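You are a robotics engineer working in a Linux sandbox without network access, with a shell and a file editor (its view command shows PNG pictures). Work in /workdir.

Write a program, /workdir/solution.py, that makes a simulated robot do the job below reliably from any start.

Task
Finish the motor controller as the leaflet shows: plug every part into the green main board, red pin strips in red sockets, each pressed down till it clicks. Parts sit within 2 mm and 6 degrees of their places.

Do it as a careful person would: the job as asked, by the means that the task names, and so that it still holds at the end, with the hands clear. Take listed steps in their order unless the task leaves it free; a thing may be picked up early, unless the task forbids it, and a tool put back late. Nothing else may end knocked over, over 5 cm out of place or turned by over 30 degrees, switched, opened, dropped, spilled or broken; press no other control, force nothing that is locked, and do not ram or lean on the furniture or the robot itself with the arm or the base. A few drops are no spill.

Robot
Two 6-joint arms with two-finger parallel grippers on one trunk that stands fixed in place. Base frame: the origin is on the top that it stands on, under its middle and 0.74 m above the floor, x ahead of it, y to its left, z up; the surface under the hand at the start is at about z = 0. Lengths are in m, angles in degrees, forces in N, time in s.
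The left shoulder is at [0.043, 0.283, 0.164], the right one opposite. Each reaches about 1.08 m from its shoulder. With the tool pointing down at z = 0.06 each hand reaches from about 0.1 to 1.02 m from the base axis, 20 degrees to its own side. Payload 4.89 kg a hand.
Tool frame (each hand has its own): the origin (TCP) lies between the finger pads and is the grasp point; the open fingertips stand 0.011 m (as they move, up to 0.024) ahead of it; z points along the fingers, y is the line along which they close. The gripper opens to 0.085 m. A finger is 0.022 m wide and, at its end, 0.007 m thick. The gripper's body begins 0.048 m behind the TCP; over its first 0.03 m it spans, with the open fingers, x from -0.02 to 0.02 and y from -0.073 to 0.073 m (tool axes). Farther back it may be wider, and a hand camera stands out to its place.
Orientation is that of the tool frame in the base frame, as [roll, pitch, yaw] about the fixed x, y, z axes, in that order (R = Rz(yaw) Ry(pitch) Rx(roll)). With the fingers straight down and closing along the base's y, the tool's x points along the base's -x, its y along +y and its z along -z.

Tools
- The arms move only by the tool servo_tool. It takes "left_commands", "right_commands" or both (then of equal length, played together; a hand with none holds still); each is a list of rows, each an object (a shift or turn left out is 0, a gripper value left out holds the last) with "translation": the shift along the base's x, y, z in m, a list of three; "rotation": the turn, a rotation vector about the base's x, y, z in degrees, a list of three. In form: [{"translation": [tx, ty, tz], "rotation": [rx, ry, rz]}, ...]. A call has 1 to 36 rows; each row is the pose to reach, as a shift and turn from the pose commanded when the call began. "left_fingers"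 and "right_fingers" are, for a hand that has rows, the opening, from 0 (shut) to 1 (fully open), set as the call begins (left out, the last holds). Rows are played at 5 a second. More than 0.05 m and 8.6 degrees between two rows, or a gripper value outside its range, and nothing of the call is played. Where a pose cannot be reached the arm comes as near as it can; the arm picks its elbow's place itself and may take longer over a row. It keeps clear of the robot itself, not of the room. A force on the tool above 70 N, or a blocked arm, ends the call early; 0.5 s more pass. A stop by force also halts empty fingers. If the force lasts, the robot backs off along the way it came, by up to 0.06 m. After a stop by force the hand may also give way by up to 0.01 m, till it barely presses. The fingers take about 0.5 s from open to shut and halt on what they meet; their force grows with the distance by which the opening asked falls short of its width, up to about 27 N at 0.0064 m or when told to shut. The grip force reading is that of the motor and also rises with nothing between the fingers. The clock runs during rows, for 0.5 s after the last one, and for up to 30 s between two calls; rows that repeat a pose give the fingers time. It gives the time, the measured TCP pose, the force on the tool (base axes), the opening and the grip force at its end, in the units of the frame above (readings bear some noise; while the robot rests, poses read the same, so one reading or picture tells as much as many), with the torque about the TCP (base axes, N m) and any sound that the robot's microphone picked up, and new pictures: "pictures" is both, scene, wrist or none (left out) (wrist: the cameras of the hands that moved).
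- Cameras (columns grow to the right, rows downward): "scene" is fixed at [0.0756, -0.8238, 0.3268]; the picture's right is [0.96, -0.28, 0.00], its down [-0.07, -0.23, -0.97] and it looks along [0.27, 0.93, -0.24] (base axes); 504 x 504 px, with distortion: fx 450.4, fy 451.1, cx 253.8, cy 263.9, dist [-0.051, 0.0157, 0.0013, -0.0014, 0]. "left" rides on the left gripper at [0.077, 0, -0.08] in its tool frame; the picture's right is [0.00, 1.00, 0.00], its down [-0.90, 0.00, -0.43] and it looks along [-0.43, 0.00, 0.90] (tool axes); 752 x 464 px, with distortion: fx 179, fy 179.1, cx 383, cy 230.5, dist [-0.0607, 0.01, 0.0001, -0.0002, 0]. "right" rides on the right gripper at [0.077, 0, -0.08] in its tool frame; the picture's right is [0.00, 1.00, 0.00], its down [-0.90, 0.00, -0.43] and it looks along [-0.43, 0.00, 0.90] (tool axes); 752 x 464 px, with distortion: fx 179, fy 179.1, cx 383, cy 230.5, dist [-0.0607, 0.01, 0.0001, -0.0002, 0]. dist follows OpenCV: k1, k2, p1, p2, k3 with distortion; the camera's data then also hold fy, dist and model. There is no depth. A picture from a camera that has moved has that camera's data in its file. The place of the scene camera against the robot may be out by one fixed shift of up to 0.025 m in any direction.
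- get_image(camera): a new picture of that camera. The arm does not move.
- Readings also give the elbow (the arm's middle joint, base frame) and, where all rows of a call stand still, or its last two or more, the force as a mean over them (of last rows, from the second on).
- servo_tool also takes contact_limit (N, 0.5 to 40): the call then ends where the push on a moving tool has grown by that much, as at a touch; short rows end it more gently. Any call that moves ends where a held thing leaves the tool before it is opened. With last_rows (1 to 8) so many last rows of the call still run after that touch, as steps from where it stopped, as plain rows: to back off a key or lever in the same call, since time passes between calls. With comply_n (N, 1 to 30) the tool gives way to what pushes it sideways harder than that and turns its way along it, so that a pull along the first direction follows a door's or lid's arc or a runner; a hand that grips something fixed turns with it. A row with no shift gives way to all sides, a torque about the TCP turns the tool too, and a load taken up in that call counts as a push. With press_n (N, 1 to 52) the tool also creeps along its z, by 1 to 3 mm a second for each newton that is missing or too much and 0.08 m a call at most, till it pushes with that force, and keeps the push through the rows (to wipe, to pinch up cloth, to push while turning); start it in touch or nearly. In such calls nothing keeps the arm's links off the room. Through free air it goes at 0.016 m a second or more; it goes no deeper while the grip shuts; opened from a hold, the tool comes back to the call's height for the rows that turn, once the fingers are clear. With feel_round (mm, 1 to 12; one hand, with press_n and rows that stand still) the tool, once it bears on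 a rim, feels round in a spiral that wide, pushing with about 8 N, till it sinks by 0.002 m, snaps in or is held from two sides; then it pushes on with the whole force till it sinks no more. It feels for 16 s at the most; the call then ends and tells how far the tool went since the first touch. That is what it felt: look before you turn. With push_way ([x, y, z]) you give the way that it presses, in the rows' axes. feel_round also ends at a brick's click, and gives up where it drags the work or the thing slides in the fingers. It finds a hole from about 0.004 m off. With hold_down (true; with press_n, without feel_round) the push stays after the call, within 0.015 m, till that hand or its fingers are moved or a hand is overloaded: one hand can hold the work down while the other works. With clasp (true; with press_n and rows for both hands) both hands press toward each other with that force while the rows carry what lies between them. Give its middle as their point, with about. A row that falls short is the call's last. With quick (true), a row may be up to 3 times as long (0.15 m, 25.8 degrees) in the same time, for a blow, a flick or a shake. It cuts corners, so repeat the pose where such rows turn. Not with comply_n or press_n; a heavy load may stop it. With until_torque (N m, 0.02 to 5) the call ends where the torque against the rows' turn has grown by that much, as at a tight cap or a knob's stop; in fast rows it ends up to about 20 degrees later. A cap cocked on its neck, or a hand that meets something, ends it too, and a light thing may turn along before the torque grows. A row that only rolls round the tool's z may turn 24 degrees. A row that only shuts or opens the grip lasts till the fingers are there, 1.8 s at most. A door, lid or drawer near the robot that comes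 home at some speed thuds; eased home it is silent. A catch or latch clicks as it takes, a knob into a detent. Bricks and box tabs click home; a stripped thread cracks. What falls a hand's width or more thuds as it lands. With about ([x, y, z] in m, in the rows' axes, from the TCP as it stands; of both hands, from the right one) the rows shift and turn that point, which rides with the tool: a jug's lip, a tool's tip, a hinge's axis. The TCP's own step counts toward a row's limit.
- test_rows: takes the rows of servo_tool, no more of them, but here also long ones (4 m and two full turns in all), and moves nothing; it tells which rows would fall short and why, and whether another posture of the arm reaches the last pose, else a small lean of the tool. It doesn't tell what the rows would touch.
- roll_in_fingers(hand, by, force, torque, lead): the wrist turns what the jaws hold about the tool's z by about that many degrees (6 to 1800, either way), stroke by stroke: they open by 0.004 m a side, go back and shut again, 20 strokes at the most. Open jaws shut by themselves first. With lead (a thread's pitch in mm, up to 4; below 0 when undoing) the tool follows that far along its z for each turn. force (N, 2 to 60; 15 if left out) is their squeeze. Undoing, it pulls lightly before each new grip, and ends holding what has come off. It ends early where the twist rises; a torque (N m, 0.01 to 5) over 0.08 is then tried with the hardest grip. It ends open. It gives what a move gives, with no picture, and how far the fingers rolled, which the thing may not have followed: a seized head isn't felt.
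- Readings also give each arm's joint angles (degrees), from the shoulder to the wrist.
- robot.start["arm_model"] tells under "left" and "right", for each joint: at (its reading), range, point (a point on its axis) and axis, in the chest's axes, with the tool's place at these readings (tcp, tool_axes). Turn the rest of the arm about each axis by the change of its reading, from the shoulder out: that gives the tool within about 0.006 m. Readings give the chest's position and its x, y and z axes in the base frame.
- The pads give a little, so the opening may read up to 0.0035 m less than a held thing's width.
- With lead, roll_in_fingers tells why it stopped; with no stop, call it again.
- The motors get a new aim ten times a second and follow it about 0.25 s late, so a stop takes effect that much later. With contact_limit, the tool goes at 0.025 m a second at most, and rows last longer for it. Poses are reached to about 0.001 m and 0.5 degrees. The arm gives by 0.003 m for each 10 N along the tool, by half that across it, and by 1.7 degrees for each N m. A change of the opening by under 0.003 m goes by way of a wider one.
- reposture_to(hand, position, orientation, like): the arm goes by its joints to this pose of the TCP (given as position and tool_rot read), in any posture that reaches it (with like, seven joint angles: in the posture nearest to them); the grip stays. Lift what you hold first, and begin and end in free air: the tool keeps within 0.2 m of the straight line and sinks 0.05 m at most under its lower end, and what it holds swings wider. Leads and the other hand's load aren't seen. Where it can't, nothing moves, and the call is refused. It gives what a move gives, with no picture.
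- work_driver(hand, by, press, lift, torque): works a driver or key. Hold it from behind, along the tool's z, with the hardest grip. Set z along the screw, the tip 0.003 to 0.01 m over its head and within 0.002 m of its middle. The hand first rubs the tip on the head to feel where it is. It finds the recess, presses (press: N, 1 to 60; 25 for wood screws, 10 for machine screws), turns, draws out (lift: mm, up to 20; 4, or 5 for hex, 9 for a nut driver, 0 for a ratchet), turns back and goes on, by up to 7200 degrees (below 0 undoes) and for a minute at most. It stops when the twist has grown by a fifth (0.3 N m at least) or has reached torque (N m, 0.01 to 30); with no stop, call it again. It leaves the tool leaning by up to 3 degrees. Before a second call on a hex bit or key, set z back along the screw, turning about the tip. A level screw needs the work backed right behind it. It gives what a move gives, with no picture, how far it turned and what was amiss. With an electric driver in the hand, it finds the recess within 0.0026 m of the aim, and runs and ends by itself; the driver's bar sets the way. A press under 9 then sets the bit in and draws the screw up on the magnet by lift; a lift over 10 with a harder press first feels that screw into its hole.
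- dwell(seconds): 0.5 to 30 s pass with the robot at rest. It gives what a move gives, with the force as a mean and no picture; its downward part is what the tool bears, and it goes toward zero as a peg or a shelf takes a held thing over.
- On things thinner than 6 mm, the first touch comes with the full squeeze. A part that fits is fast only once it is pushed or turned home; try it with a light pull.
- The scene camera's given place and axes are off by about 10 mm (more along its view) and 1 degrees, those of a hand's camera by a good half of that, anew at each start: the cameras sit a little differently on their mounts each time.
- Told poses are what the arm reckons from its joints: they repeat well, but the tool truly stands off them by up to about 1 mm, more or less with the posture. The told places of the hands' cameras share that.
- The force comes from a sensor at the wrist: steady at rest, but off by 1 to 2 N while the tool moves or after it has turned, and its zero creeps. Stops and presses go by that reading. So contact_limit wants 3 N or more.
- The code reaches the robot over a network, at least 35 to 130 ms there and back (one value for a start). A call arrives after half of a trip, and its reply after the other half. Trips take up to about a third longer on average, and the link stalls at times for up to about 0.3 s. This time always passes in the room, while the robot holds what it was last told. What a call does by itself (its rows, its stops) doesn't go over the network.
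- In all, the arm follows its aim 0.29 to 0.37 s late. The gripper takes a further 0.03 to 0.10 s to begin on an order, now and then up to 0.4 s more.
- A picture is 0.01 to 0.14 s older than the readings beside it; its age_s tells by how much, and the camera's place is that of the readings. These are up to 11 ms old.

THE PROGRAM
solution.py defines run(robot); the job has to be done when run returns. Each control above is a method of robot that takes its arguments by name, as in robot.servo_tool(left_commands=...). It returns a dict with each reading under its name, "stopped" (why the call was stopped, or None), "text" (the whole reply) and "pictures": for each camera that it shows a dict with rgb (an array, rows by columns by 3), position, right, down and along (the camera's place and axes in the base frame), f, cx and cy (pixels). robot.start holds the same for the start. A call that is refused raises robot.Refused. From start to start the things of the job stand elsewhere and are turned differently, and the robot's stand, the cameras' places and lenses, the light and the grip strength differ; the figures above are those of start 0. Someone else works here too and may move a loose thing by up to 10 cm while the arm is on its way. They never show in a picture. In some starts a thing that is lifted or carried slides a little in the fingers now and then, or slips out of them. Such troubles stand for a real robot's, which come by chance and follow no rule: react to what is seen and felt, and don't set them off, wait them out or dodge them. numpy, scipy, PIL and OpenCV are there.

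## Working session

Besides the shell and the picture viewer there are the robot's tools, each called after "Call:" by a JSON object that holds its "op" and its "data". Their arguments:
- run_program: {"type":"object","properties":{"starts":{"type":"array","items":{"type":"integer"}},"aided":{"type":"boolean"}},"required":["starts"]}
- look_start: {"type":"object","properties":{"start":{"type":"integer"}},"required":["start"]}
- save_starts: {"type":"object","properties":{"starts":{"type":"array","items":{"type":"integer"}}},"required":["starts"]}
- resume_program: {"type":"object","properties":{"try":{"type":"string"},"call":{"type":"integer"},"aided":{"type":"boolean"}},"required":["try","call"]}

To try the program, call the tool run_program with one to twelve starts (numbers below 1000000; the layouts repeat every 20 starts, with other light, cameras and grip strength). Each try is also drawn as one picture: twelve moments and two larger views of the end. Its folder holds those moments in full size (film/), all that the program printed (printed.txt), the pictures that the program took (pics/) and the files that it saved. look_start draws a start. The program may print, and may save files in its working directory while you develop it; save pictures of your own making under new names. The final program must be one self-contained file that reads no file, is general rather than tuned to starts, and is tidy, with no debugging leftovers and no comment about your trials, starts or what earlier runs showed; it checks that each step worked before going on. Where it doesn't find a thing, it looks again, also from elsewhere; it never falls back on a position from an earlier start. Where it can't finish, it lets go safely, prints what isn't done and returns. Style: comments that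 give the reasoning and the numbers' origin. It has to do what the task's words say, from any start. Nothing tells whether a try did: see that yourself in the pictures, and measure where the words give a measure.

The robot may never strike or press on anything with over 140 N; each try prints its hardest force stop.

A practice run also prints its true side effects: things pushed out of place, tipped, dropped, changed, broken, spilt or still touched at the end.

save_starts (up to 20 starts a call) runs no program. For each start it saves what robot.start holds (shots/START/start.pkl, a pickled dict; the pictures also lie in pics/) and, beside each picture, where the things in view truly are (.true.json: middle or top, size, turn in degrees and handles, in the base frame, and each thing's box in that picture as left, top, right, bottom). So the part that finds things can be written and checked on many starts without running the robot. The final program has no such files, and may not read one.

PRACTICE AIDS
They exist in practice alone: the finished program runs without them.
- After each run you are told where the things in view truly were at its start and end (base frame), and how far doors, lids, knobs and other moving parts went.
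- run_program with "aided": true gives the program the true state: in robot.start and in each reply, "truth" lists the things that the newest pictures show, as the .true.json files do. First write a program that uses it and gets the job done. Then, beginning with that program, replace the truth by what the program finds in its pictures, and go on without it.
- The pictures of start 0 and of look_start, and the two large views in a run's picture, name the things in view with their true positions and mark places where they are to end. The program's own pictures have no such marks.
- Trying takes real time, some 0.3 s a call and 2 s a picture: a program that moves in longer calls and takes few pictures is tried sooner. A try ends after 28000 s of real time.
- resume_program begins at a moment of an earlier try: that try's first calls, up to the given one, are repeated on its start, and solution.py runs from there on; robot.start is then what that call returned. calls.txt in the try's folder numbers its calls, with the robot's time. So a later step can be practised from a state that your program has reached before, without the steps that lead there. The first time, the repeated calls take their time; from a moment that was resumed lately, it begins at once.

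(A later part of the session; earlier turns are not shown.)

Call:
{"op": "run_program", "data": {"starts": [14,27,15,24,33,39,40], "aided": true}}

```text
start 14: the program ran to its end; ended at 801 s after 426 calls; force stops 0; side effects: none; picture: runs/024_start14/film.png
truly, at the start (base frame, m): green main board middle [0.25, 0.0, 0.02], turned 89.0 degrees; purple stepper driver middle [0.361, 0.04, 0.019], turned -9.0 degrees; purple stepper driver middle [0.338, 0.283, 0.019], turned 33.0 degrees; purple stepper driver middle [0.25, 0.143, 0.019], turned -40.0 degrees; purple stepper driver middle [0.417, 0.388, 0.011], turned -29.0 degrees; blue processor board middle [0.428, 0.206, 0.015], turned 35.0 degrees; black radio module middle [0.414, -0.119, 0.015], turned 103.0 degrees; black relay middle [0.278, -0.23, 0.024], turned 66.0 degrees; red blade fuse middle [0.52, 0.061, 0.01], turned -17.0 degrees; yellow blade fuse middle [0.513, -0.169, 0.01], turned -91.0 degrees; orange terminal block middle [0.487, 0.019, 0.019], turned 68.0 degrees; white buzzer middle [0.261, -0.193, 0.017], turned 178.0 degrees; motor controller leaflet middle [0.67, 0.03, 0.133], turned -90.0 degrees; grey work mat middle [0.375, 0.03, 0.013], turned -90.0 degrees
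truly, at the end (base frame, m): green main board middle [0.25, 0.0, 0.02], turned 89.0 degrees; purple stepper driver middle [0.216, -0.02, 0.037], turned 89.0 degrees; purple stepper driver middle [0.218, 0.06, 0.037], turned 89.0 degrees; purple stepper driver middle [0.217, 0.02, 0.037], turned 89.0 degrees; purple stepper driver middle [0.215, -0.06, 0.037], turned 89.0 degrees; blue processor board middle [0.254, -0.049, 0.034], turned 89.0 degrees; black radio module middle [0.255, 0.014, 0.033], turned 89.0 degrees; black relay middle [0.256, 0.06, 0.042], turned 89.0 degrees; red blade fuse middle [0.29, -0.059, 0.036], turned 88.0 degrees; yellow blade fuse middle [0.291, -0.018, 0.036], turned 89.0 degrees; orange terminal block middle [0.293, 0.049, 0.038], turned 89.0 degrees; white buzzer middle [0.292, 0.016, 0.036], turned 88.0 degrees
[425] All parts are plugged in.

start 27: the program ran to its end; ended at 1930 s after 1071 calls; force stops 0; side effects: none; picture: runs/024_start27/film.png
truly, at the start (base frame, m): green main board middle [0.283, 0.09, 0.021], turned -171.0 degrees; purple stepper driver middle [0.418, 0.199, 0.019], turned 134.0 degrees; purple stepper driver middle [0.523, 0.446, 0.019], turned -154.0 degrees; purple stepper driver middle [0.442, 0.036, 0.019], turned 34.0 degrees; purple stepper driver middle [0.296, 0.277, 0.019], turned -67.0 degrees; blue processor board middle [0.25, 0.227, 0.015], turned -112.0 degrees; black radio module middle [0.487, 0.058, 0.015], turned 64.0 degrees; black relay middle [0.481, 0.177, 0.024], turned 135.0 degrees; red blade fuse middle [0.458, -0.185, 0.01], turned -120.0 degrees; yellow blade fuse middle [0.49, -0.116, 0.01], turned -165.0 degrees; orange terminal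 block middle [0.422, -0.147, 0.019], turned -3.0 degrees; white buzzer middle [0.332, -0.036, 0.017], turned -8.0 degrees; motor controller leaflet middle [0.67, 0.13, 0.133], turned -90.0 degrees; grey work mat middle [0.376, 0.139, 0.013], turned -89.0 degrees
truly, at the end (base frame, m): green main board middle [0.286, 0.089, 0.021], turned -171.0 degrees; purple stepper driver middle [0.311, 0.06, 0.038], turned -171.0 degrees; purple stepper driver middle [0.232, 0.047, 0.038], turned -171.0 degrees; purple stepper driver middle [0.272, 0.053, 0.038], turned -171.0 degrees; purple stepper driver middle [0.351, 0.066, 0.038], turned -171.0 degrees; blue processor board middle [0.334, 0.102, 0.034], turned -171.0 degrees; black radio module middle [0.272, 0.092, 0.033], turned -171.0 degrees; black relay middle [0.226, 0.085, 0.043], turned -171.0 degrees; red blade fuse middle [0.338, 0.14, 0.036], turned -171.0 degrees; yellow blade fuse middle [0.296, 0.133, 0.036], turned 9.0 degrees; orange terminal block middle [0.23, 0.123, 0.038], turned -171.0 degrees; white buzzer middle [0.263, 0.128, 0.036], turned -174.0 degrees
[210] radio module: it sits badly and is taken out again
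[268] radio module: it sits badly and is taken out again
[578] radio module: it sits badly and is taken out again
[636] radio module: it sits badly and is taken out again
[788] radio module: it sits badly and is taken out again
[846] radio module: it sits badly and is taken out again
[905] radio module: it sits badly and is taken out again
[965] radio module: it sits badly and is taken out again
[1070] All parts are plugged in.

start 15: the program ran to its end; ended at 1193 s after 635 calls; force stops 0; side effects: none; picture: runs/024_start15/film.png
truly, at the start (base frame, m): green main board middle [0.33, 0.13, 0.021], turned -90.0 degrees; purple stepper driver middle [0.431, 0.122, 0.019], turned 27.0 degrees; purple stepper driver middle [0.275, 0.283, 0.019], turned -160.0 degrees; purple stepper driver middle [0.477, 0.382, 0.019], turned 172.0 degrees; purple stepper driver middle [0.18, 0.022, 0.019], turned -123.0 degrees; blue processor board middle [0.47, 0.295, 0.015], turned -102.0 degrees; black radio module middle [0.385, 0.485, 0.007], turned 175.0 degrees; black relay middle [0.206, -0.048, 0.024], turned -131.0 degrees; red blade fuse middle [0.425, -0.164, 0.01], turned 20.0 degrees; yellow blade fuse middle [0.439, -0.133, 0.01], turned -14.0 degrees; orange terminal block middle [0.368, -0.006, 0.019], turned -179.0 degrees; white buzzer middle [0.3, 0.006, 0.017], turned -180.0 degrees; motor controller leaflet middle [0.616, 0.08, 0.133], turned -88.0 degrees; grey work mat middle [0.325, 0.13, 0.013], turned -90.0 degrees
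truly, at the end (base frame, m): green main board middle [0.331, 0.13, 0.021], turned -90.0 degrees; purple stepper driver middle [0.364, 0.19, 0.038], turned -90.0 degrees; purple stepper driver middle [0.364, 0.15, 0.038], turned -91.0 degrees; purple stepper driver middle [0.364, 0.11, 0.038], turned -90.0 degrees; purple stepper driver middle [0.363, 0.07, 0.038], turned -90.0 degrees; blue processor board middle [0.326, 0.179, 0.034], turned -90.0 degrees; black radio module middle [0.326, 0.116, 0.033], turned -90.0 degrees; black relay middle [0.326, 0.07, 0.043], turned -90.0 degrees; red blade fuse middle [0.289, 0.188, 0.036], turned -90.0 degrees; yellow blade fuse middle [0.289, 0.146, 0.036], turned 91.0 degrees; orange terminal block middle [0.288, 0.08, 0.038], turned -91.0 degrees; white buzzer middle [0.289, 0.113, 0.036], turned -92.0 degrees
[109] stepper driver: the stepper driver slipped out of the fingers
[172] stepper driver: it doesn't click down into its socket
[290] radio module: the radio module slipped out of the fingers
[634] All parts are plugged in.

start 24: the program ran to its end; ended at 1528 s after 816 calls; force stops 0; side effects: none; picture: runs/024_start24/film.png
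truly, at the start (base frame, m): green main board middle [0.334, 0.072, 0.021], turned -91.0 degrees; purple stepper driver middle [0.467, 0.192, 0.019], turned -143.0 degrees; purple stepper driver middle [0.318, 0.276, 0.019], turned -47.0 degrees; purple stepper driver middle [0.437, 0.105, 0.019], turned 73.0 degrees; purple stepper driver middle [0.496, 0.075, 0.019], turned 70.0 degrees; blue processor board middle [0.406, 0.405, 0.015], turned 40.0 degrees; black radio module middle [0.214, 0.147, 0.015], turned -155.0 degrees; black relay middle [0.425, -0.235, 0.024], turned 15.0 degrees; red blade fuse middle [0.263, -0.068, 0.01], turned 148.0 degrees; yellow blade fuse middle [0.447, -0.154, 0.01], turned 12.0 degrees; orange terminal block middle [0.314, -0.244, 0.019], turned -54.0 degrees; white buzzer middle [0.203, 0.024, 0.017], turned 160.0 degrees; motor controller leaflet middle [0.62, 0.08, 0.133], turned -90.0 degrees; grey work mat middle [0.329, 0.072, 0.013], turned -91.0 degrees
truly, at the end (base frame, m): green main board middle [0.335, 0.072, 0.021], turned -91.0 degrees; purple stepper driver middle [0.367, 0.011, 0.038], turned -91.0 degrees; purple stepper driver middle [0.367, 0.051, 0.038], turned -91.0 degrees; purple stepper driver middle [0.368, 0.091, 0.038], turned -91.0 degrees; purple stepper driver middle [0.368, 0.131, 0.038], turned -91.0 degrees; blue processor board middle [0.33, 0.12, 0.034], turned -91.0 degrees; black radio module middle [0.33, 0.058, 0.033], turned -91.0 degrees; black relay middle [0.329, 0.012, 0.043], turned -91.0 degrees; red blade fuse middle [0.293, 0.13, 0.036], turned -91.0 degrees; yellow blade fuse middle [0.293, 0.088, 0.036], turned 89.0 degrees; orange terminal block middle [0.292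, 0.022, 0.038], turned -91.0 degrees; white buzzer middle [0.292, 0.055, 0.036], turned -89.0 degrees
[106] stepper driver: it sits badly and is taken out again
[257] radio module: the radio module slipped out of the fingers
[451] buzzer: it can't be brought to its socket as it is held
[482] buzzer: the fingers didn't get it as planned
[526] buzzer: it can't be brought to its socket as it is held
[583] buzzer: it can't be brought to its socket as it is held
[815] All parts are plugged in.

start 33: the program ran to its end; ended at 1027 s after 536 calls; force stops 0; side effects: none; picture: runs/024_start33/film.png
truly, at the start (base frame, m): green main board middle [0.238, -0.088, 0.021], turned -123.0 degrees; purple stepper driver middle [0.409, 0.289, 0.011], turned 0.0 degrees; purple stepper driver middle [0.297, 0.219, 0.019], turned 83.0 degrees; purple stepper driver middle [0.519, -0.043, 0.019], turned 94.0 degrees; purple stepper driver middle [0.433, 0.192, 0.019], turned -17.0 degrees; blue processor board middle [0.461, 0.011, 0.015], turned 18.0 degrees; black radio module middle [0.519, 0.218, 0.015], turned -116.0 degrees; black relay middle [0.487, 0.07, 0.024], turned 40.0 degrees; red blade fuse middle [0.256, -0.322, 0.01], turned -30.0 degrees; yellow blade fuse middle [0.53, -0.159, 0.01], turned -44.0 degrees; orange terminal block middle [0.337, -0.31, 0.019], turned 73.0 degrees; white buzzer middle [0.504, -0.093, 0.017], turned 38.0 degrees; motor controller leaflet middle [0.669, -0.02, 0.133], turned -90.0 degrees; grey work mat middle [0.375, -0.07, 0.013], turned -90.0 degrees
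truly, at the end (base frame, m): green main board middle [0.239, -0.088, 0.021], turned -124.0 degrees; purple stepper driver middle [0.299, -0.056, 0.038], turned -123.0 degrees; purple stepper driver middle [0.233, -0.156, 0.038], turned -124.0 degrees; purple stepper driver middle [0.255, -0.123, 0.038], turned -123.0 degrees; purple stepper driver middle [0.277, -0.089, 0.038], turned -124.0 degrees; blue processor board middle [0.261, -0.044, 0.034], turned -124.0 degrees; black radio module middle [0.227, -0.097, 0.033], turned -124.0 degrees; black relay middle [0.201, -0.135, 0.043], turned -123.0 degrees; red blade fuse middle [0.235, -0.016, 0.036], turned -123.0 degrees; yellow blade fuse middle [0.212, -0.051, 0.036], turned 56.0 degrees; orange terminal block middle [0.176, -0.106, 0.038], turned -123.0 degrees; white buzzer middle [0.194, -0.079, 0.036], turned -123.0 degrees
[272] red blade fuse: it can't be brought to its socket as it is held
[440] terminal block: the terminal block slipped out of the fingers
[535] All parts are plugged in.

start 39: the program ran to its end; ended at 849 s after 445 calls; force stops 0; side effects: none; picture: runs/024_start39/film.png
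truly, at the start (base frame, m): green main board middle [0.33, 0.08, 0.021], turned -90.0 degrees; purple stepper driver middle [0.35, 0.408, 0.019], turned 16.0 degrees; purple stepper driver middle [0.202, 0.09, 0.019], turned 52.0 degrees; purple stepper driver middle [0.253, 0.225, 0.019], turned 88.0 degrees; purple stepper driver middle [0.443, -0.113, 0.019], turned -12.0 degrees; blue processor board middle [0.356, 0.448, 0.007], turned -16.0 degrees; black radio module middle [0.483, 0.14, 0.015], turned 58.0 degrees; black relay middle [0.166, -0.014, 0.024], turned 117.0 degrees; red blade fuse middle [0.271, -0.218, 0.01], turned 94.0 degrees; yellow blade fuse middle [0.481, -0.018, 0.01], turned -117.0 degrees; orange terminal block middle [0.478, -0.134, 0.019], turned -121.0 degrees; white buzzer middle [0.297, -0.175, 0.017], turned 159.0 degrees; motor controller leaflet middle [0.62, 0.08, 0.133], turned -90.0 degrees; grey work mat middle [0.325, 0.08, 0.013], turned -90.0 degrees
truly, at the end (base frame, m): green main board middle [0.33, 0.08, 0.021], turned -90.0 degrees; purple stepper driver middle [0.363, 0.02, 0.038], turned -90.0 degrees; purple stepper driver middle [0.363, 0.1, 0.038], turned -90.0 degrees; purple stepper driver middle [0.363, 0.06, 0.038], turned -90.0 degrees; purple stepper driver middle [0.363, 0.14, 0.038], turned -90.0 degrees; blue processor board middle [0.325, 0.128, 0.034], turned -90.0 degrees; black radio module middle [0.325, 0.066, 0.033], turned -90.0 degrees; black relay middle [0.326, 0.02, 0.043], turned -90.0 degrees; red blade fuse middle [0.288, 0.138, 0.036], turned -90.0 degrees; yellow blade fuse middle [0.288, 0.095, 0.036], turned 90.0 degrees; orange terminal block middle [0.288, 0.03, 0.038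], turned -91.0 degrees; white buzzer middle [0.288, 0.063, 0.036], turned -89.0 degrees
[49] stepper driver: it no longer lies where it was
[444] All parts are plugged in.

start 40: the program ran to its end; ended at 814 s after 441 calls; force stops 0; side effects: none; picture: runs/024_start40/film.png
truly, at the start (base frame, m): green main board middle [0.213, -0.005, 0.021], turned 88.0 degrees; purple stepper driver middle [0.218, 0.193, 0.019], turned -19.0 degrees; purple stepper driver middle [0.23, 0.122, 0.019], turned 49.0 degrees; purple stepper driver middle [0.46, 0.251, 0.019], turned 95.0 degrees; purple stepper driver middle [0.429, -0.139, 0.019], turned -72.0 degrees; blue processor board middle [0.46, 0.015, 0.015], turned 55.0 degrees; black radio module middle [0.474, 0.11, 0.015], turned 95.0 degrees; black relay middle [0.396, 0.078, 0.016], turned -180.0 degrees; red blade fuse middle [0.335, -0.158, 0.01], turned -4.0 degrees; yellow blade fuse middle [0.315, -0.339, 0.01], turned 71.0 degrees; orange terminal block middle [0.207, -0.314, 0.019], turned -76.0 degrees; white buzzer middle [0.327, -0.235, 0.017], turned 93.0 degrees; motor controller leaflet middle [0.62, -0.02, 0.133], turned -90.0 degrees
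truly, at the end (base frame, m): green main board middle [0.213, -0.005, 0.021], turned 89.0 degrees; purple stepper driver middle [0.181, 0.016, 0.038], turned 89.0 degrees; purple stepper driver middle [0.18, -0.024, 0.038], turned 88.0 degrees; purple stepper driver middle [0.182, 0.056, 0.038], turned 89.0 degrees; purple stepper driver middle [0.179, -0.064, 0.038], turned 88.0 degrees; blue processor board middle [0.217, -0.054, 0.034], turned 89.0 degrees; black radio module middle [0.219, 0.009, 0.033], turned 88.0 degrees; black relay middle [0.22, 0.055, 0.043], turned 89.0 degrees; red blade fuse middle [0.254, -0.065, 0.036], turned 89.0 degrees; yellow blade fuse middle [0.255, -0.023, 0.036], turned 89.0 degrees; orange terminal block middle [0.257, 0.044, 0.038], turned 88.0 degrees; white buzzer middle [0.256, 0.011, 0.036], turned -91.0 degrees
[440] All parts are plugged in.
```

```bash
cd /workdir; cat src/20*.py src/30*.py
```

```text
# ------------------------------------------------------------------ pictures

# Colours are compared as brightness and two colour differences. Glare and shade
# change mainly the brightness, so that counts for less.
TINT = np.array([[0.2, 0.2, 0.2], [0.8, -0.8, 0.0], [-0.4, -0.4, 0.8]], np.float32) / 255
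PAINT_TINTS = np.array(list(PAINTS.values()), np.float32) @ TINT.T
BLUR = 0.6               # px, the cameras' usual softness
LIGHT = (0.4, 1.1)       # how much darker or brighter than its paint a thing may look, glare aside
SHADE = (0.2, 1.1)       # the same between the fingers
SIDE_LIGHT = 0.55        # the light comes from above; upright faces get this much of it
RAYS = 3                 # rays along each side of a pixel when a shape is drawn


def blurred(image, sigma):
    return cv2.GaussianBlur(image, (0, 0), sigma, borderType=cv2.BORDER_REPLICATE).reshape(image.shape)


@dataclass
class Camera:
    """What the program learns about a hand's camera."""
    mount: np.ndarray = field(default_factory=pose)               # its true pose in its told one
    gain: np.ndarray = field(default_factory=lambda: np.ones(3))  # undoes the colour cast


class View:
    """One picture, with the hands (shape, pose) that may hide things in it."""

    def __init__(self, picture, camera, hands):
        self.rgb, self.camera, self.hands = picture["rgb"], camera, hands
        axes = np.array([picture["right"], picture["down"], picture["along"]]).T
        self.told = pose(np.array(picture["position"]) * 1000, Rotation.from_matrix(axes).as_matrix())
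        self.focal = np.array([picture["f"], picture.get("fy", picture["f"])])
        self.centre = np.array([picture["cx"], picture["cy"]])
        self.lens = picture.get("dist", np.zeros(5))
        self.size = np.array(self.rgb.shape[1::-1])

    @property
    def pose(self):
        return self.told @ self.camera.mount

    @cached_property
    def free(self):
        """1 where no hand is in the way."""
        free = Window(self, (0, 0), self.size, 1).draw(self.hands)[1] < 0
        return cv2.erode(free.astype(np.uint8), np.ones((7, 7)))

    def masked(self, thing):
        """The same view, with one more thing in the way."""
        view = copy.copy(self)
        view.hands = self.hands + [thing]
        return view

    def distance(self, point):
        """From the camera to the point; infinite if the picture doesn't show it."""
        u, v = spot = self.pixels(point).astype(int)
        shown = (spot > 10).all() and (spot < self.size - 10).all() and self.free[v, u]
        return np.linalg.norm(point - self.pose[:3, 3]) if shown else np.inf

    def radial(self, r2):
        k1, k2, _, _, k3 = self.lens
        return 1 + r2 * (k1 + r2 * (k2 + r2 * k3))

    def tangential(self, flat):
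        p = np.array([self.lens[3], self.lens[2]])
        return 2 * flat * (flat @ p)[..., None] + p * (flat ** 2).sum(-1, keepdims=True)

    def lens_pixels(self, points):
        """Pixels of points given in the camera's frame."""
        flat = points[..., :2] / np.maximum(points[..., 2:], 1.0)
        r2 = (flat ** 2).sum(-1, keepdims=True)
        flat = flat / np.sqrt(np.maximum(r2 / 25, 1))     # far outside, the lens formula no longer holds
        return (flat * self.radial(np.minimum(r2, 9)) + self.tangential(flat)) * self.focal + self.centre

    def pixels(self, points):
        return self.lens_pixels(apply(inv(self.pose), points))

    def rays(self, pixels):
        """Directions in the camera's frame, with z = 1."""
        true = np.linspace(0, 3, 300)
        stretch = self.radial(true ** 2)
        seen = (pixels - self.centre) / self.focal
        seen = seen - self.tangential(seen)
        flat = seen / np.interp(np.linalg.norm(seen, axis=-1), np.maximum.accumulate(true * stretch), stretch)[..., None]
        return np.concatenate([flat, np.ones_like(flat[..., :1])], -1).astype(np.float32)

    def on_level(self, pixels, height):
        """Where the pixels' rays meet a level plane."""
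        T = self.pose
        rays = self.rays(pixels) @ T[:3, :3].T
        return T[:3, 3] + rays * (height - T[2, 3]) / np.minimum(rays[..., 2:], -1e-3)

    def tints(self, rgb):
        return (rgb * self.camera.gain).astype(np.float32) @ TINT.T


class Window:
    """A rectangle of a picture into which shapes are drawn by casting rays."""

    def __init__(self, view, low, high, fine):
        self.view, self.fine = view, fine
        self.low = np.clip(np.floor(low), 0, view.size - 4).astype(int)
        self.high = np.clip(np.ceil(high), self.low + 4, view.size).astype(int)
        self.width, self.height = self.high - self.low
        self.area = np.s_[self.low[1]:self.high[1], self.low[0]:self.high[0]]
        v, u = np.mgrid[:self.height * fine, :self.width * fine]
        # The rays stand on a skewed grid, so that upright edges are resolved finer than their spacing.
        du, dv = (v % fine + 0.5) / fine, 1 - (u % fine + 0.5) / fine
        self.rays = view.rays(np.stack([u + du, v + dv], -1) / fine - 0.5 + self.low)
        self.pixel = (v // fine) * self.width + u // fine

    def draw(self, things):
        """Per ray the depth and the face (3 * paint + its normal's axis, or -1) of the nearest thing."""
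        depth = np.full(self.pixel.shape, np.inf, np.float32)
        face = np.full(self.pixel.shape, -1)
        for shape, T in things:
            M = inv(self.view.pose) @ T
            spots = (self.view.lens_pixels(apply(M, shape.corners)) - self.low + 0.5) * self.fine
            slack = 1 + 0.06 * np.ptp(spots, axis=1).max(1, keepdims=True)      # the lens bends long edges
            starts = np.clip(spots.min(1) - slack, 0, depth.shape[::-1]).astype(int)
            ends = np.clip(spots.max(1) + slack, 0, depth.shape[::-1]).astype(int)
            shown = np.flatnonzero((ends > starts).all(1))
            if not len(shown):
                continue
            eye = inv(M)[:3, 3]
            rays = np.tensordot(M[:3, :3].T.astype(np.float32), self.rays, (1, 2))
            slowness = 1 / np.where(rays == 0, np.float32(1e-9), rays)
            lows = (shape.low - eye).astype(np.float32)[..., None, None]
            highs = (shape.high - eye).astype(np.float32)[..., None, None]
            for i in shown:
                box = np.s_[..., starts[i, 1]:ends[i, 1], starts[i, 0]:ends[i, 0]]
                a, b = lows[i] * slowness[box], highs[i] * slowness[box]
                enter, leave = np.minimum(a, b), np.maximum(a, b)
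                if shape.round[i]:
                    flat, middle = rays[box][:2], (lows[i] + highs[i])[:2] / 2
                    norm = (flat ** 2).sum(0) + 1e-12
                    nearest = (flat * middle).sum(0) / norm
                    inside = (highs[i, 0] - middle[0]) ** 2 - ((flat * nearest - middle) ** 2).sum(0)
                    chord = np.sign(inside) * np.sqrt(np.abs(inside) / norm)
                    enter[:2], leave[:2] = nearest - chord, nearest + chord
                near = enter.max(0)
                hit = (near < leave.min(0)) & (near < depth[box]) & (near > 0)
                side = near == enter[1]
                if shape.round[i]:       # of a lying cylinder the lit top counts as one face, the flanks as another
                    top = np.abs(np.tensordot(T[2, :2], flat * near - middle, 1)) > 0.75 * (highs[i, 0] - middle[0])
                    side = top == (abs(T[2, 1]) > abs(T[2, 0]))
                np.copyto(depth[box], near, where=hit)
                np.copyto(face[box], 3 * shape.paint[i] + np.where(near == enter[2], 2, side), where=hit)
        return depth, face

    def shares(self, face, blur):
        """The faces that show, and the share of each in each pixel."""
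        drawn = face >= 0
        faces = np.flatnonzero(np.bincount(face[drawn], minlength=1) + (not drawn.any()))
        slots = self.pixel[drawn] * len(faces) + np.searchsorted(faces, face[drawn])
        count = np.bincount(slots, minlength=self.height * self.width * len(faces))
        return faces, blurred(count.reshape(self.height, self.width, -1).astype(np.float32) / self.fine ** 2, blur)

    def shrunk(self, image):
        return cv2.resize(image.astype(np.float32), (self.width, self.height), interpolation=cv2.INTER_AREA)


def face_tints(faces, T):
    """The colours to expect of a shape's faces."""
    return PAINT_TINTS[faces // 3] * (SIDE_LIGHT + (1 - SIDE_LIGHT) * np.abs(T[2, faces % 3, None])).astype(np.float32)


class Patch(Window):
    """The piece of a picture round one shape, explained as that shape in front of a background.

    The background is the known things around, each face in a colour of its own, plus a smooth
    field for shade and glare. All colours are solved for, so the light need not be known.
    """

    def __init__(self, view, shape, T, around=(), margin=6, fine=RAYS, light=LIGHT):
        spots = view.pixels(apply(T, shape.corners.reshape(-1, 3)))
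        low, high = spots.min(0) - margin, spots.max(0) + margin + 1
        super().__init__(view, low, high, fine)
        self.shape, self.light = shape, light
        self.seen = view.tints(view.rgb[self.area])
        self.level = np.median(self.seen, axis=(0, 1))
        self.mid_rays = self.shrunk(self.rays)
        self.behind, face = self.draw(around)
        self.behind[face // 3 == PAINT["mat"]] = np.inf
        self.ground = np.dstack([self.shares(face, BLUR)[1], self.smooth_fields()])
        depth, face = self.draw([(shape, T)])
        self.usable = blurred(self.shrunk(self.draw(view.hands)[0] < depth), 0.8) < 0.1
        cover = self.shrunk(face >= 0)
        in_frame = ((spots > 0) & (spots < view.size)).all(1).mean()
        self.shown = in_frame * (cover * self.usable).sum() / (cover.sum() + 1)

    def smooth_fields(self):
        """Tent functions some 12 px apart, too broad to mimic a part."""
        def tents(length):
            count = min(length // 12, 5) + 2
            return np.maximum(0, 1 - np.abs(np.linspace(0, count - 1, length)[:, None] - np.arange(count)))
        fields = tents(self.height)[:, None, :, None] * tents(self.width)[None, :, None, :]
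        return fields.reshape(self.height, self.width, -1).astype(np.float32)

    def explain(self, seen, basis, expected, hold):
        """The colours with which the basis images add up to the picture; hold ties them to those expected."""
        usable = weight = self.usable.ravel().astype(np.float32)
        for _ in range(2):
            weighted = basis.T * weight
            gram = weighted @ basis + hold.T[:, :, None] * np.eye(len(hold))
            colours = np.linalg.solve(gram, (weighted @ seen + hold * expected).T[..., None])[..., 0].T.astype(np.float32)
            error = seen - basis @ colours
            size = np.sqrt(1 + (error ** 2).sum(1) / OUTLIER ** 2)
            used, weight = weight, usable / size
        misfit = 2 * OUTLIER ** 2 * usable @ (size - 1) + (hold * (colours - expected) ** 2).sum()
        return misfit, colours, error, used, gram

    @cached_property
    def empty_misfit(self):
        """The misfit of the background alone."""
        basis = blurred(self.ground, 0.7).reshape(-1, self.ground.shape[-1])
        nothing = np.zeros((basis.shape[1], 3))
        return self.explain(blurred(self.seen, 0.7).reshape(-1, 3) - self.level, basis, nothing, nothing + 0.3)[0]

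    def likeness(self, T):
        """The share of what stands out from the background that the shape at T accounts for."""
        return 1 - self.compare(T, 0.7, 0.3)[0] / (self.empty_misfit + 1e-9)

    def compare(self, T, soften=0.0, firm=1.0):
        """The misfit of pose T and the normal equations for a better one.

        soften (px) blurs both sides, which widens the pull; firm is how much the paints' own colours count.
        """
        blur = np.hypot(BLUR, soften)
        depth, face = self.draw([(self.shape, T)])
        face[depth > self.behind + 2] = -1
        faces, shares = self.shares(face, blur)
        n, cover = len(faces), shares.sum(-1, keepdims=True)
        seen, ground = (blurred(self.seen, soften), blurred(self.ground, soften)) if soften else (self.seen, self.ground)
        basis = np.dstack([shares, (1 - cover) * ground]).reshape(cover.size, -1)
        tints = face_tints(faces, T)
        plain = shares @ tints
        inner = plain * cover ** 3 * self.usable[..., None]
        light = np.clip((inner * seen * cover).sum() / ((inner * plain).sum() + 1e-9), *self.light)
        expected = np.zeros((basis.shape[1], 3))
        glare = (inner * (seen * cover - light * plain))[..., 0].sum() / (inner[..., 0].sum() + 1e-9)
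        expected[:n] = light * tints + (0.75 * max(glare, 0), 0, 0) - self.level
        hold = np.full(expected.shape, 0.3)
        hold[:n] += firm * shares[self.usable].sum(0)[:, None] * [0.15, 0.7, 0.7]
        misfit, colours, error, weight, gram = self.explain(seen.reshape(-1, 3) - self.level, basis, expected, hold)

        # How the picture changes with each of the six small steps of the pose.
        M = inv(self.view.pose) @ T
        drawn = face >= 0
        reach = (blurred(self.shrunk(np.where(drawn, depth, 0)), blur + 0.5) + 1e-4 * M[2, 3]) / (
            blurred(self.shrunk(drawn), blur + 0.5) + 1e-4)
        points = apply(inv(M), self.mid_rays * reach[..., None]).reshape(-1, 3)
        front, back = shares @ colours[:n], ground @ colours[n:]
        slopes = [(np.gradient(cover, axis=a) * back - np.gradient(front, axis=a)).reshape(-1, 3) for a in (1, 0)]
        spacing = np.array([np.diff(self.mid_rays[..., :2], axis=a).mean((0, 1)) for a in (1, 0)])
        along = (M[:2, :3] - self.mid_rays.reshape(-1, 3)[:, :2, None] * M[2, :3]) / reach.reshape(-1, 1, 1)
        flow = np.concatenate([along, np.radians(np.cross(points[:, None], along))], -1)
        change = (np.stack(slopes, -1) @ np.linalg.inv(spacing).T @ flow).astype(np.float32).transpose(1, 0, 2)
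        mixed = (basis.T * weight) @ change
        stiffness = sum((c.T * weight) @ c - m.T @ np.linalg.solve(g, m) for c, m, g in zip(change, mixed, gram))
        pull = np.einsum("cpk,pc->k", change, error * weight[:, None])
        self.model = (basis @ colours + self.level).reshape(self.seen.shape)
        return misfit, stiffness, pull


OUTLIER = 0.04           # a colour error beyond this (10 grey levels) counts less and less
NOISE = 0.08             # colour error of a pixel, set high because neighbours share theirs


@dataclass
class Fit:
    pose: np.ndarray
    misfit: float
    sureness: np.ndarray     # inverse covariance of a step from the pose


def refine(patches, T, spread, prior=None, soften=0.0, firm=1.0, rounds=6, frame=None):
    """Gauss-Newton fit of one pose to patches; spread is the doubt about the prior along its own or a frame's axes."""
    prior = T if prior is None else prior
    axes = np.eye(6) if frame is None else np.kron(np.eye(2), (inv(prior) @ frame)[:3, :3])
    spring = axes / np.square(spread) @ axes.T
    for _ in range(rounds):
        misfit, stiffness, pull = map(sum, zip(*(p.compare(T, soften, firm) for p in patches)))
        sureness = stiffness / NOISE ** 2 + spring
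        step = np.linalg.solve(sureness, pull / NOISE ** 2 + spring @ step_between(T, prior))
        T = nudged(T, step / max(1, np.abs(step / [3, 3, 3, 10, 10, 10]).max()))
        if step @ stiffness @ step < NOISE ** 2 * 0.3:
            break
    return Fit(T, misfit, sureness)


# ------------------------------------------------------------------ board, mat and leaflet

BENCH = np.array([[20, -660], [720, 660]])       # corners (x, y) of the area in which things are looked for


def top_view(views, height, cell):
    """The bench from above (rows along x, columns along y), each cell from the nearest free view."""
    points = np.stack(np.meshgrid(*(np.arange(a, b, cell) for a, b in BENCH.T), height, indexing="ij"), -1)[:, :, 0]
    image, nearest = np.full(points.shape, PAINT_TINTS[PAINT["mat"]]), np.full(points.shape[:2], np.inf)
    for view in views:
        spots = view.pixels(points).astype(np.float32)
        distance = np.linalg.norm(points - view.pose[:3, 3], axis=-1)
        better = (distance < nearest) & (cv2.remap(view.free, spots, None, cv2.INTER_NEAREST) > 0)
        rgb = cv2.remap(blurred(view.rgb, cell / 3), spots, None, cv2.INTER_LINEAR, borderMode=cv2.BORDER_REPLICATE)
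        image[better], nearest[better] = view.tints(rgb[better]), distance[better]
    return image


def match_plan(image, cell, shape, yaws, near=None, within=20):
    """Where the shape's plan fits a top view best: x, y and yaw."""
    order = np.argsort(shape.high[:, 2])
    best = (-np.inf,)
    for yaw in yaws:
        T = turn(z=yaw)
        half = np.ceil(np.abs(T[:2, :2]) @ shape.size[:2] / 2 / cell).astype(int)
        plan = np.zeros((*(2 * half + 1) * 4, 4), np.float32)
        for i in order:
            outline = (apply(T, shape.corners[i, [0, 2, 6, 4]])[:, :2] / cell + half) * 4 + 1.5
            cv2.fillConvexPoly(plan, np.rint(outline[:, ::-1]).astype(np.int32), [*PAINT_TINTS[shape.paint[i]].tolist(), 1])
        plan = cv2.resize(plan, None, fx=0.25, fy=0.25, interpolation=cv2.INTER_AREA)
        plan = plan[..., :3] - plan[..., 3:] * plan[..., :3].sum((0, 1)) / plan[..., 3].sum()
        scores = cv2.matchTemplate(image, plan, cv2.TM_CCORR)
        places = BENCH[0] + (np.indices(scores.shape).reshape(2, -1).T + half) * cell
        scores = scores.ravel() if near is None else np.where((abs(places - near) < within).all(1), scores.ravel(), -np.inf)
        best = max(best, (scores.max(), *places[scores.argmax()], yaw))
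    return best[1:]


@dataclass(eq=False)
class Site:
    """One socket of the board."""
    kind: Kind
    place: tuple
    filled: bool = False     # its part stands in it
    done: bool = False       # and was felt to be all the way down

    def solids(self, filled):
        return self.kind.socket.moved(*self.place) + (self.kind.shape.moved(*self.place) if filled else [])


def fit_marks(views, marks, T, spread, least=4):
    """The pose that lays the marks on the pictures, from a guess within a few mm; None if they aren't there."""
    for soften, margin, fine in ((2.0, 10, 1), (1.0, 6, 2), (0.0, 4, RAYS)):
        patches = [Patch(min(views, key=lambda view: view.distance(apply(T, mark.middle))), mark, T, (), margin, fine)
                   for mark in marks]
        patches = [patch for patch in patches if patch.shown > 0.8]
        if len(patches) < least:
            return None
        T = refine(patches, T, spread, soften=soften, firm=0.03 + soften / 2).pose
    return T if np.median([patch.likeness(T) for patch in patches]) > 0.15 else None


class Board:
    def __init__(self):
        self.sites = [Site(kind, place) for kind in KINDS for place in kind.places]
        self.pose = None

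    def landmarks(self, without=None):
        return ([Shape(site.solids(site.filled and site is not without)) for site in self.sites]
                + [Shape(MOTOR_PLUG.moved(*at)) for at in MOTOR_PLUGS])

    def shape(self, without=None):
        return Shape(BOARD_PLATES.solids, *(mark.solids for mark in self.landmarks(without)))

    def seat(self, site):
        return self.pose @ shift(*site.place)

    def search(self, views):
        """The board's rough pose, wherever it lies in these views."""
        image = top_view(views, SOCKET_TOP - 8, 5)
        # Each cell votes for or against green, whatever its brightness; one that no view shows abstains.
        greenness = -(image @ np.float32([0, 1, 0.7])) / (image[..., 0] + 0.05)
        votes = np.clip(greenness / 0.1 - 1, -1, 1) * (image != PAINT_TINTS[PAINT["mat"]]).any(-1)
        outline = Shape(block("mat", (210, 154), (0, 1)), block("green", (180, 124), (1, 2)))
        contrast = PAINT_TINTS[PAINT["green"]] - PAINT_TINTS[PAINT["mat"]]
        *near, yaw = match_plan(votes[..., None] * contrast, 5, outline, range(0, 180, 3))
        # The green oblong gives the yaw but for a half turn; the sockets, seen without the green, settle that.
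        image = top_view(views, SOCKET_TOP, 2.5)
        yaws = np.add.outer([yaw, yaw + 180], row(5, 1.5)).ravel()
        x, y, yaw = match_plan(image - blurred(image, 3), 2.5, self.shape(), yaws, near)
        return shift(x, y, SOCKET_TOP) @ turn(z=yaw)

    def fit(self, view, T):
        """Its pose near T, given that it lies level on the mat."""
        level = shift(*T[:2, 3], SOCKET_TOP) @ turn(z=heading(T))
        return fit_marks([view], self.landmarks(), level, (10, 10, 0.5, 0.1, 0.1, 5), 3)


def search_mat(views):
    """The mat lies across the bench, either way round; the hue of its holders tells its rough pose."""
    image = top_view(views, 22, 4) * np.float32([0, 1, 1])
    x, y, yaw = match_plan(image - blurred(image, 5), 4, MAT, np.add.outer([-90, 90], row(21, 1.5)).ravel())
    return shift(x, y) @ turn(z=yaw)


def fit_mat(views, T):
    return fit_marks(views, HOLDERS, T, (10, 10, 0.01, 0.001, 0.001, 3))


def find_leaflet(views, mat):
    """The leaflet stands behind the mat, facing the robot; its foot is where wood gives way to paper."""
    edge = Shape(block("wood", (16, 460), (-1, 0)), block("paper", (8, 420), (0, 1), (4, 0)))
    image = top_view(views, 2, 2) * np.float32([0.5, 1, 1])
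    x, y, yaw = match_plan(image, 2, edge, row(21, 1), mat[:2, 3] + (245, 0), (65, 160))
    return shift(x, y) @ turn(z=yaw) @ turn(y=-LEAFLET_SLOPE)


def calibrate(camera, sightings):
    """Finds the camera's mount from the board's pose in views from several sides; returns the board's pose."""
    seen = [(view.told, inv(view.pose) @ T) for view, T in sightings]
    first = sightings[0][1]

    def errors(x):
        mount, board = nudged(pose(), x[:6]), nudged(first, x[6:])
        # Told places are off by about 0.5 mm from posture to posture; mounts by some 6 mm and 0.5 degrees.
        rows = [step_between(board, told @ mount @ M) / np.repeat([0.5, 0.1], 3) for told, M in seen]
        return np.r_[np.ravel(rows), x[:6] / np.repeat([6, 0.5], 3), (board[2, 3] - SOCKET_TOP) / 0.4]

    solution = least_squares(errors, np.zeros(12), loss="soft_l1", f_scale=2)
    camera.mount = nudged(pose(), solution.x[:6])
    camera.res = solution.fun
    return nudged(first, solution.x[6:])


def balance_brightness(view):
    """Sets the camera's gain roughly: mat and table, which fill most of the picture, are of middling brightness."""
    view.camera.gain = np.full(3, 128 / max(np.median(view.rgb[view.free > 0]), 1))
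    return view


def balance_colours(camera, views, things):
    """Sets the camera's gain so that the mat has its own colour."""
    mat = [view.rgb[(Window(view, (0, 0), view.size, 1).draw(things)[1] // 3 == PAINT["mat"]) & (view.free > 0)]
           for view in views if view.camera is camera]
    camera.gain = PAINTS["mat"] / np.median(np.vstack(mat), axis=0)
```

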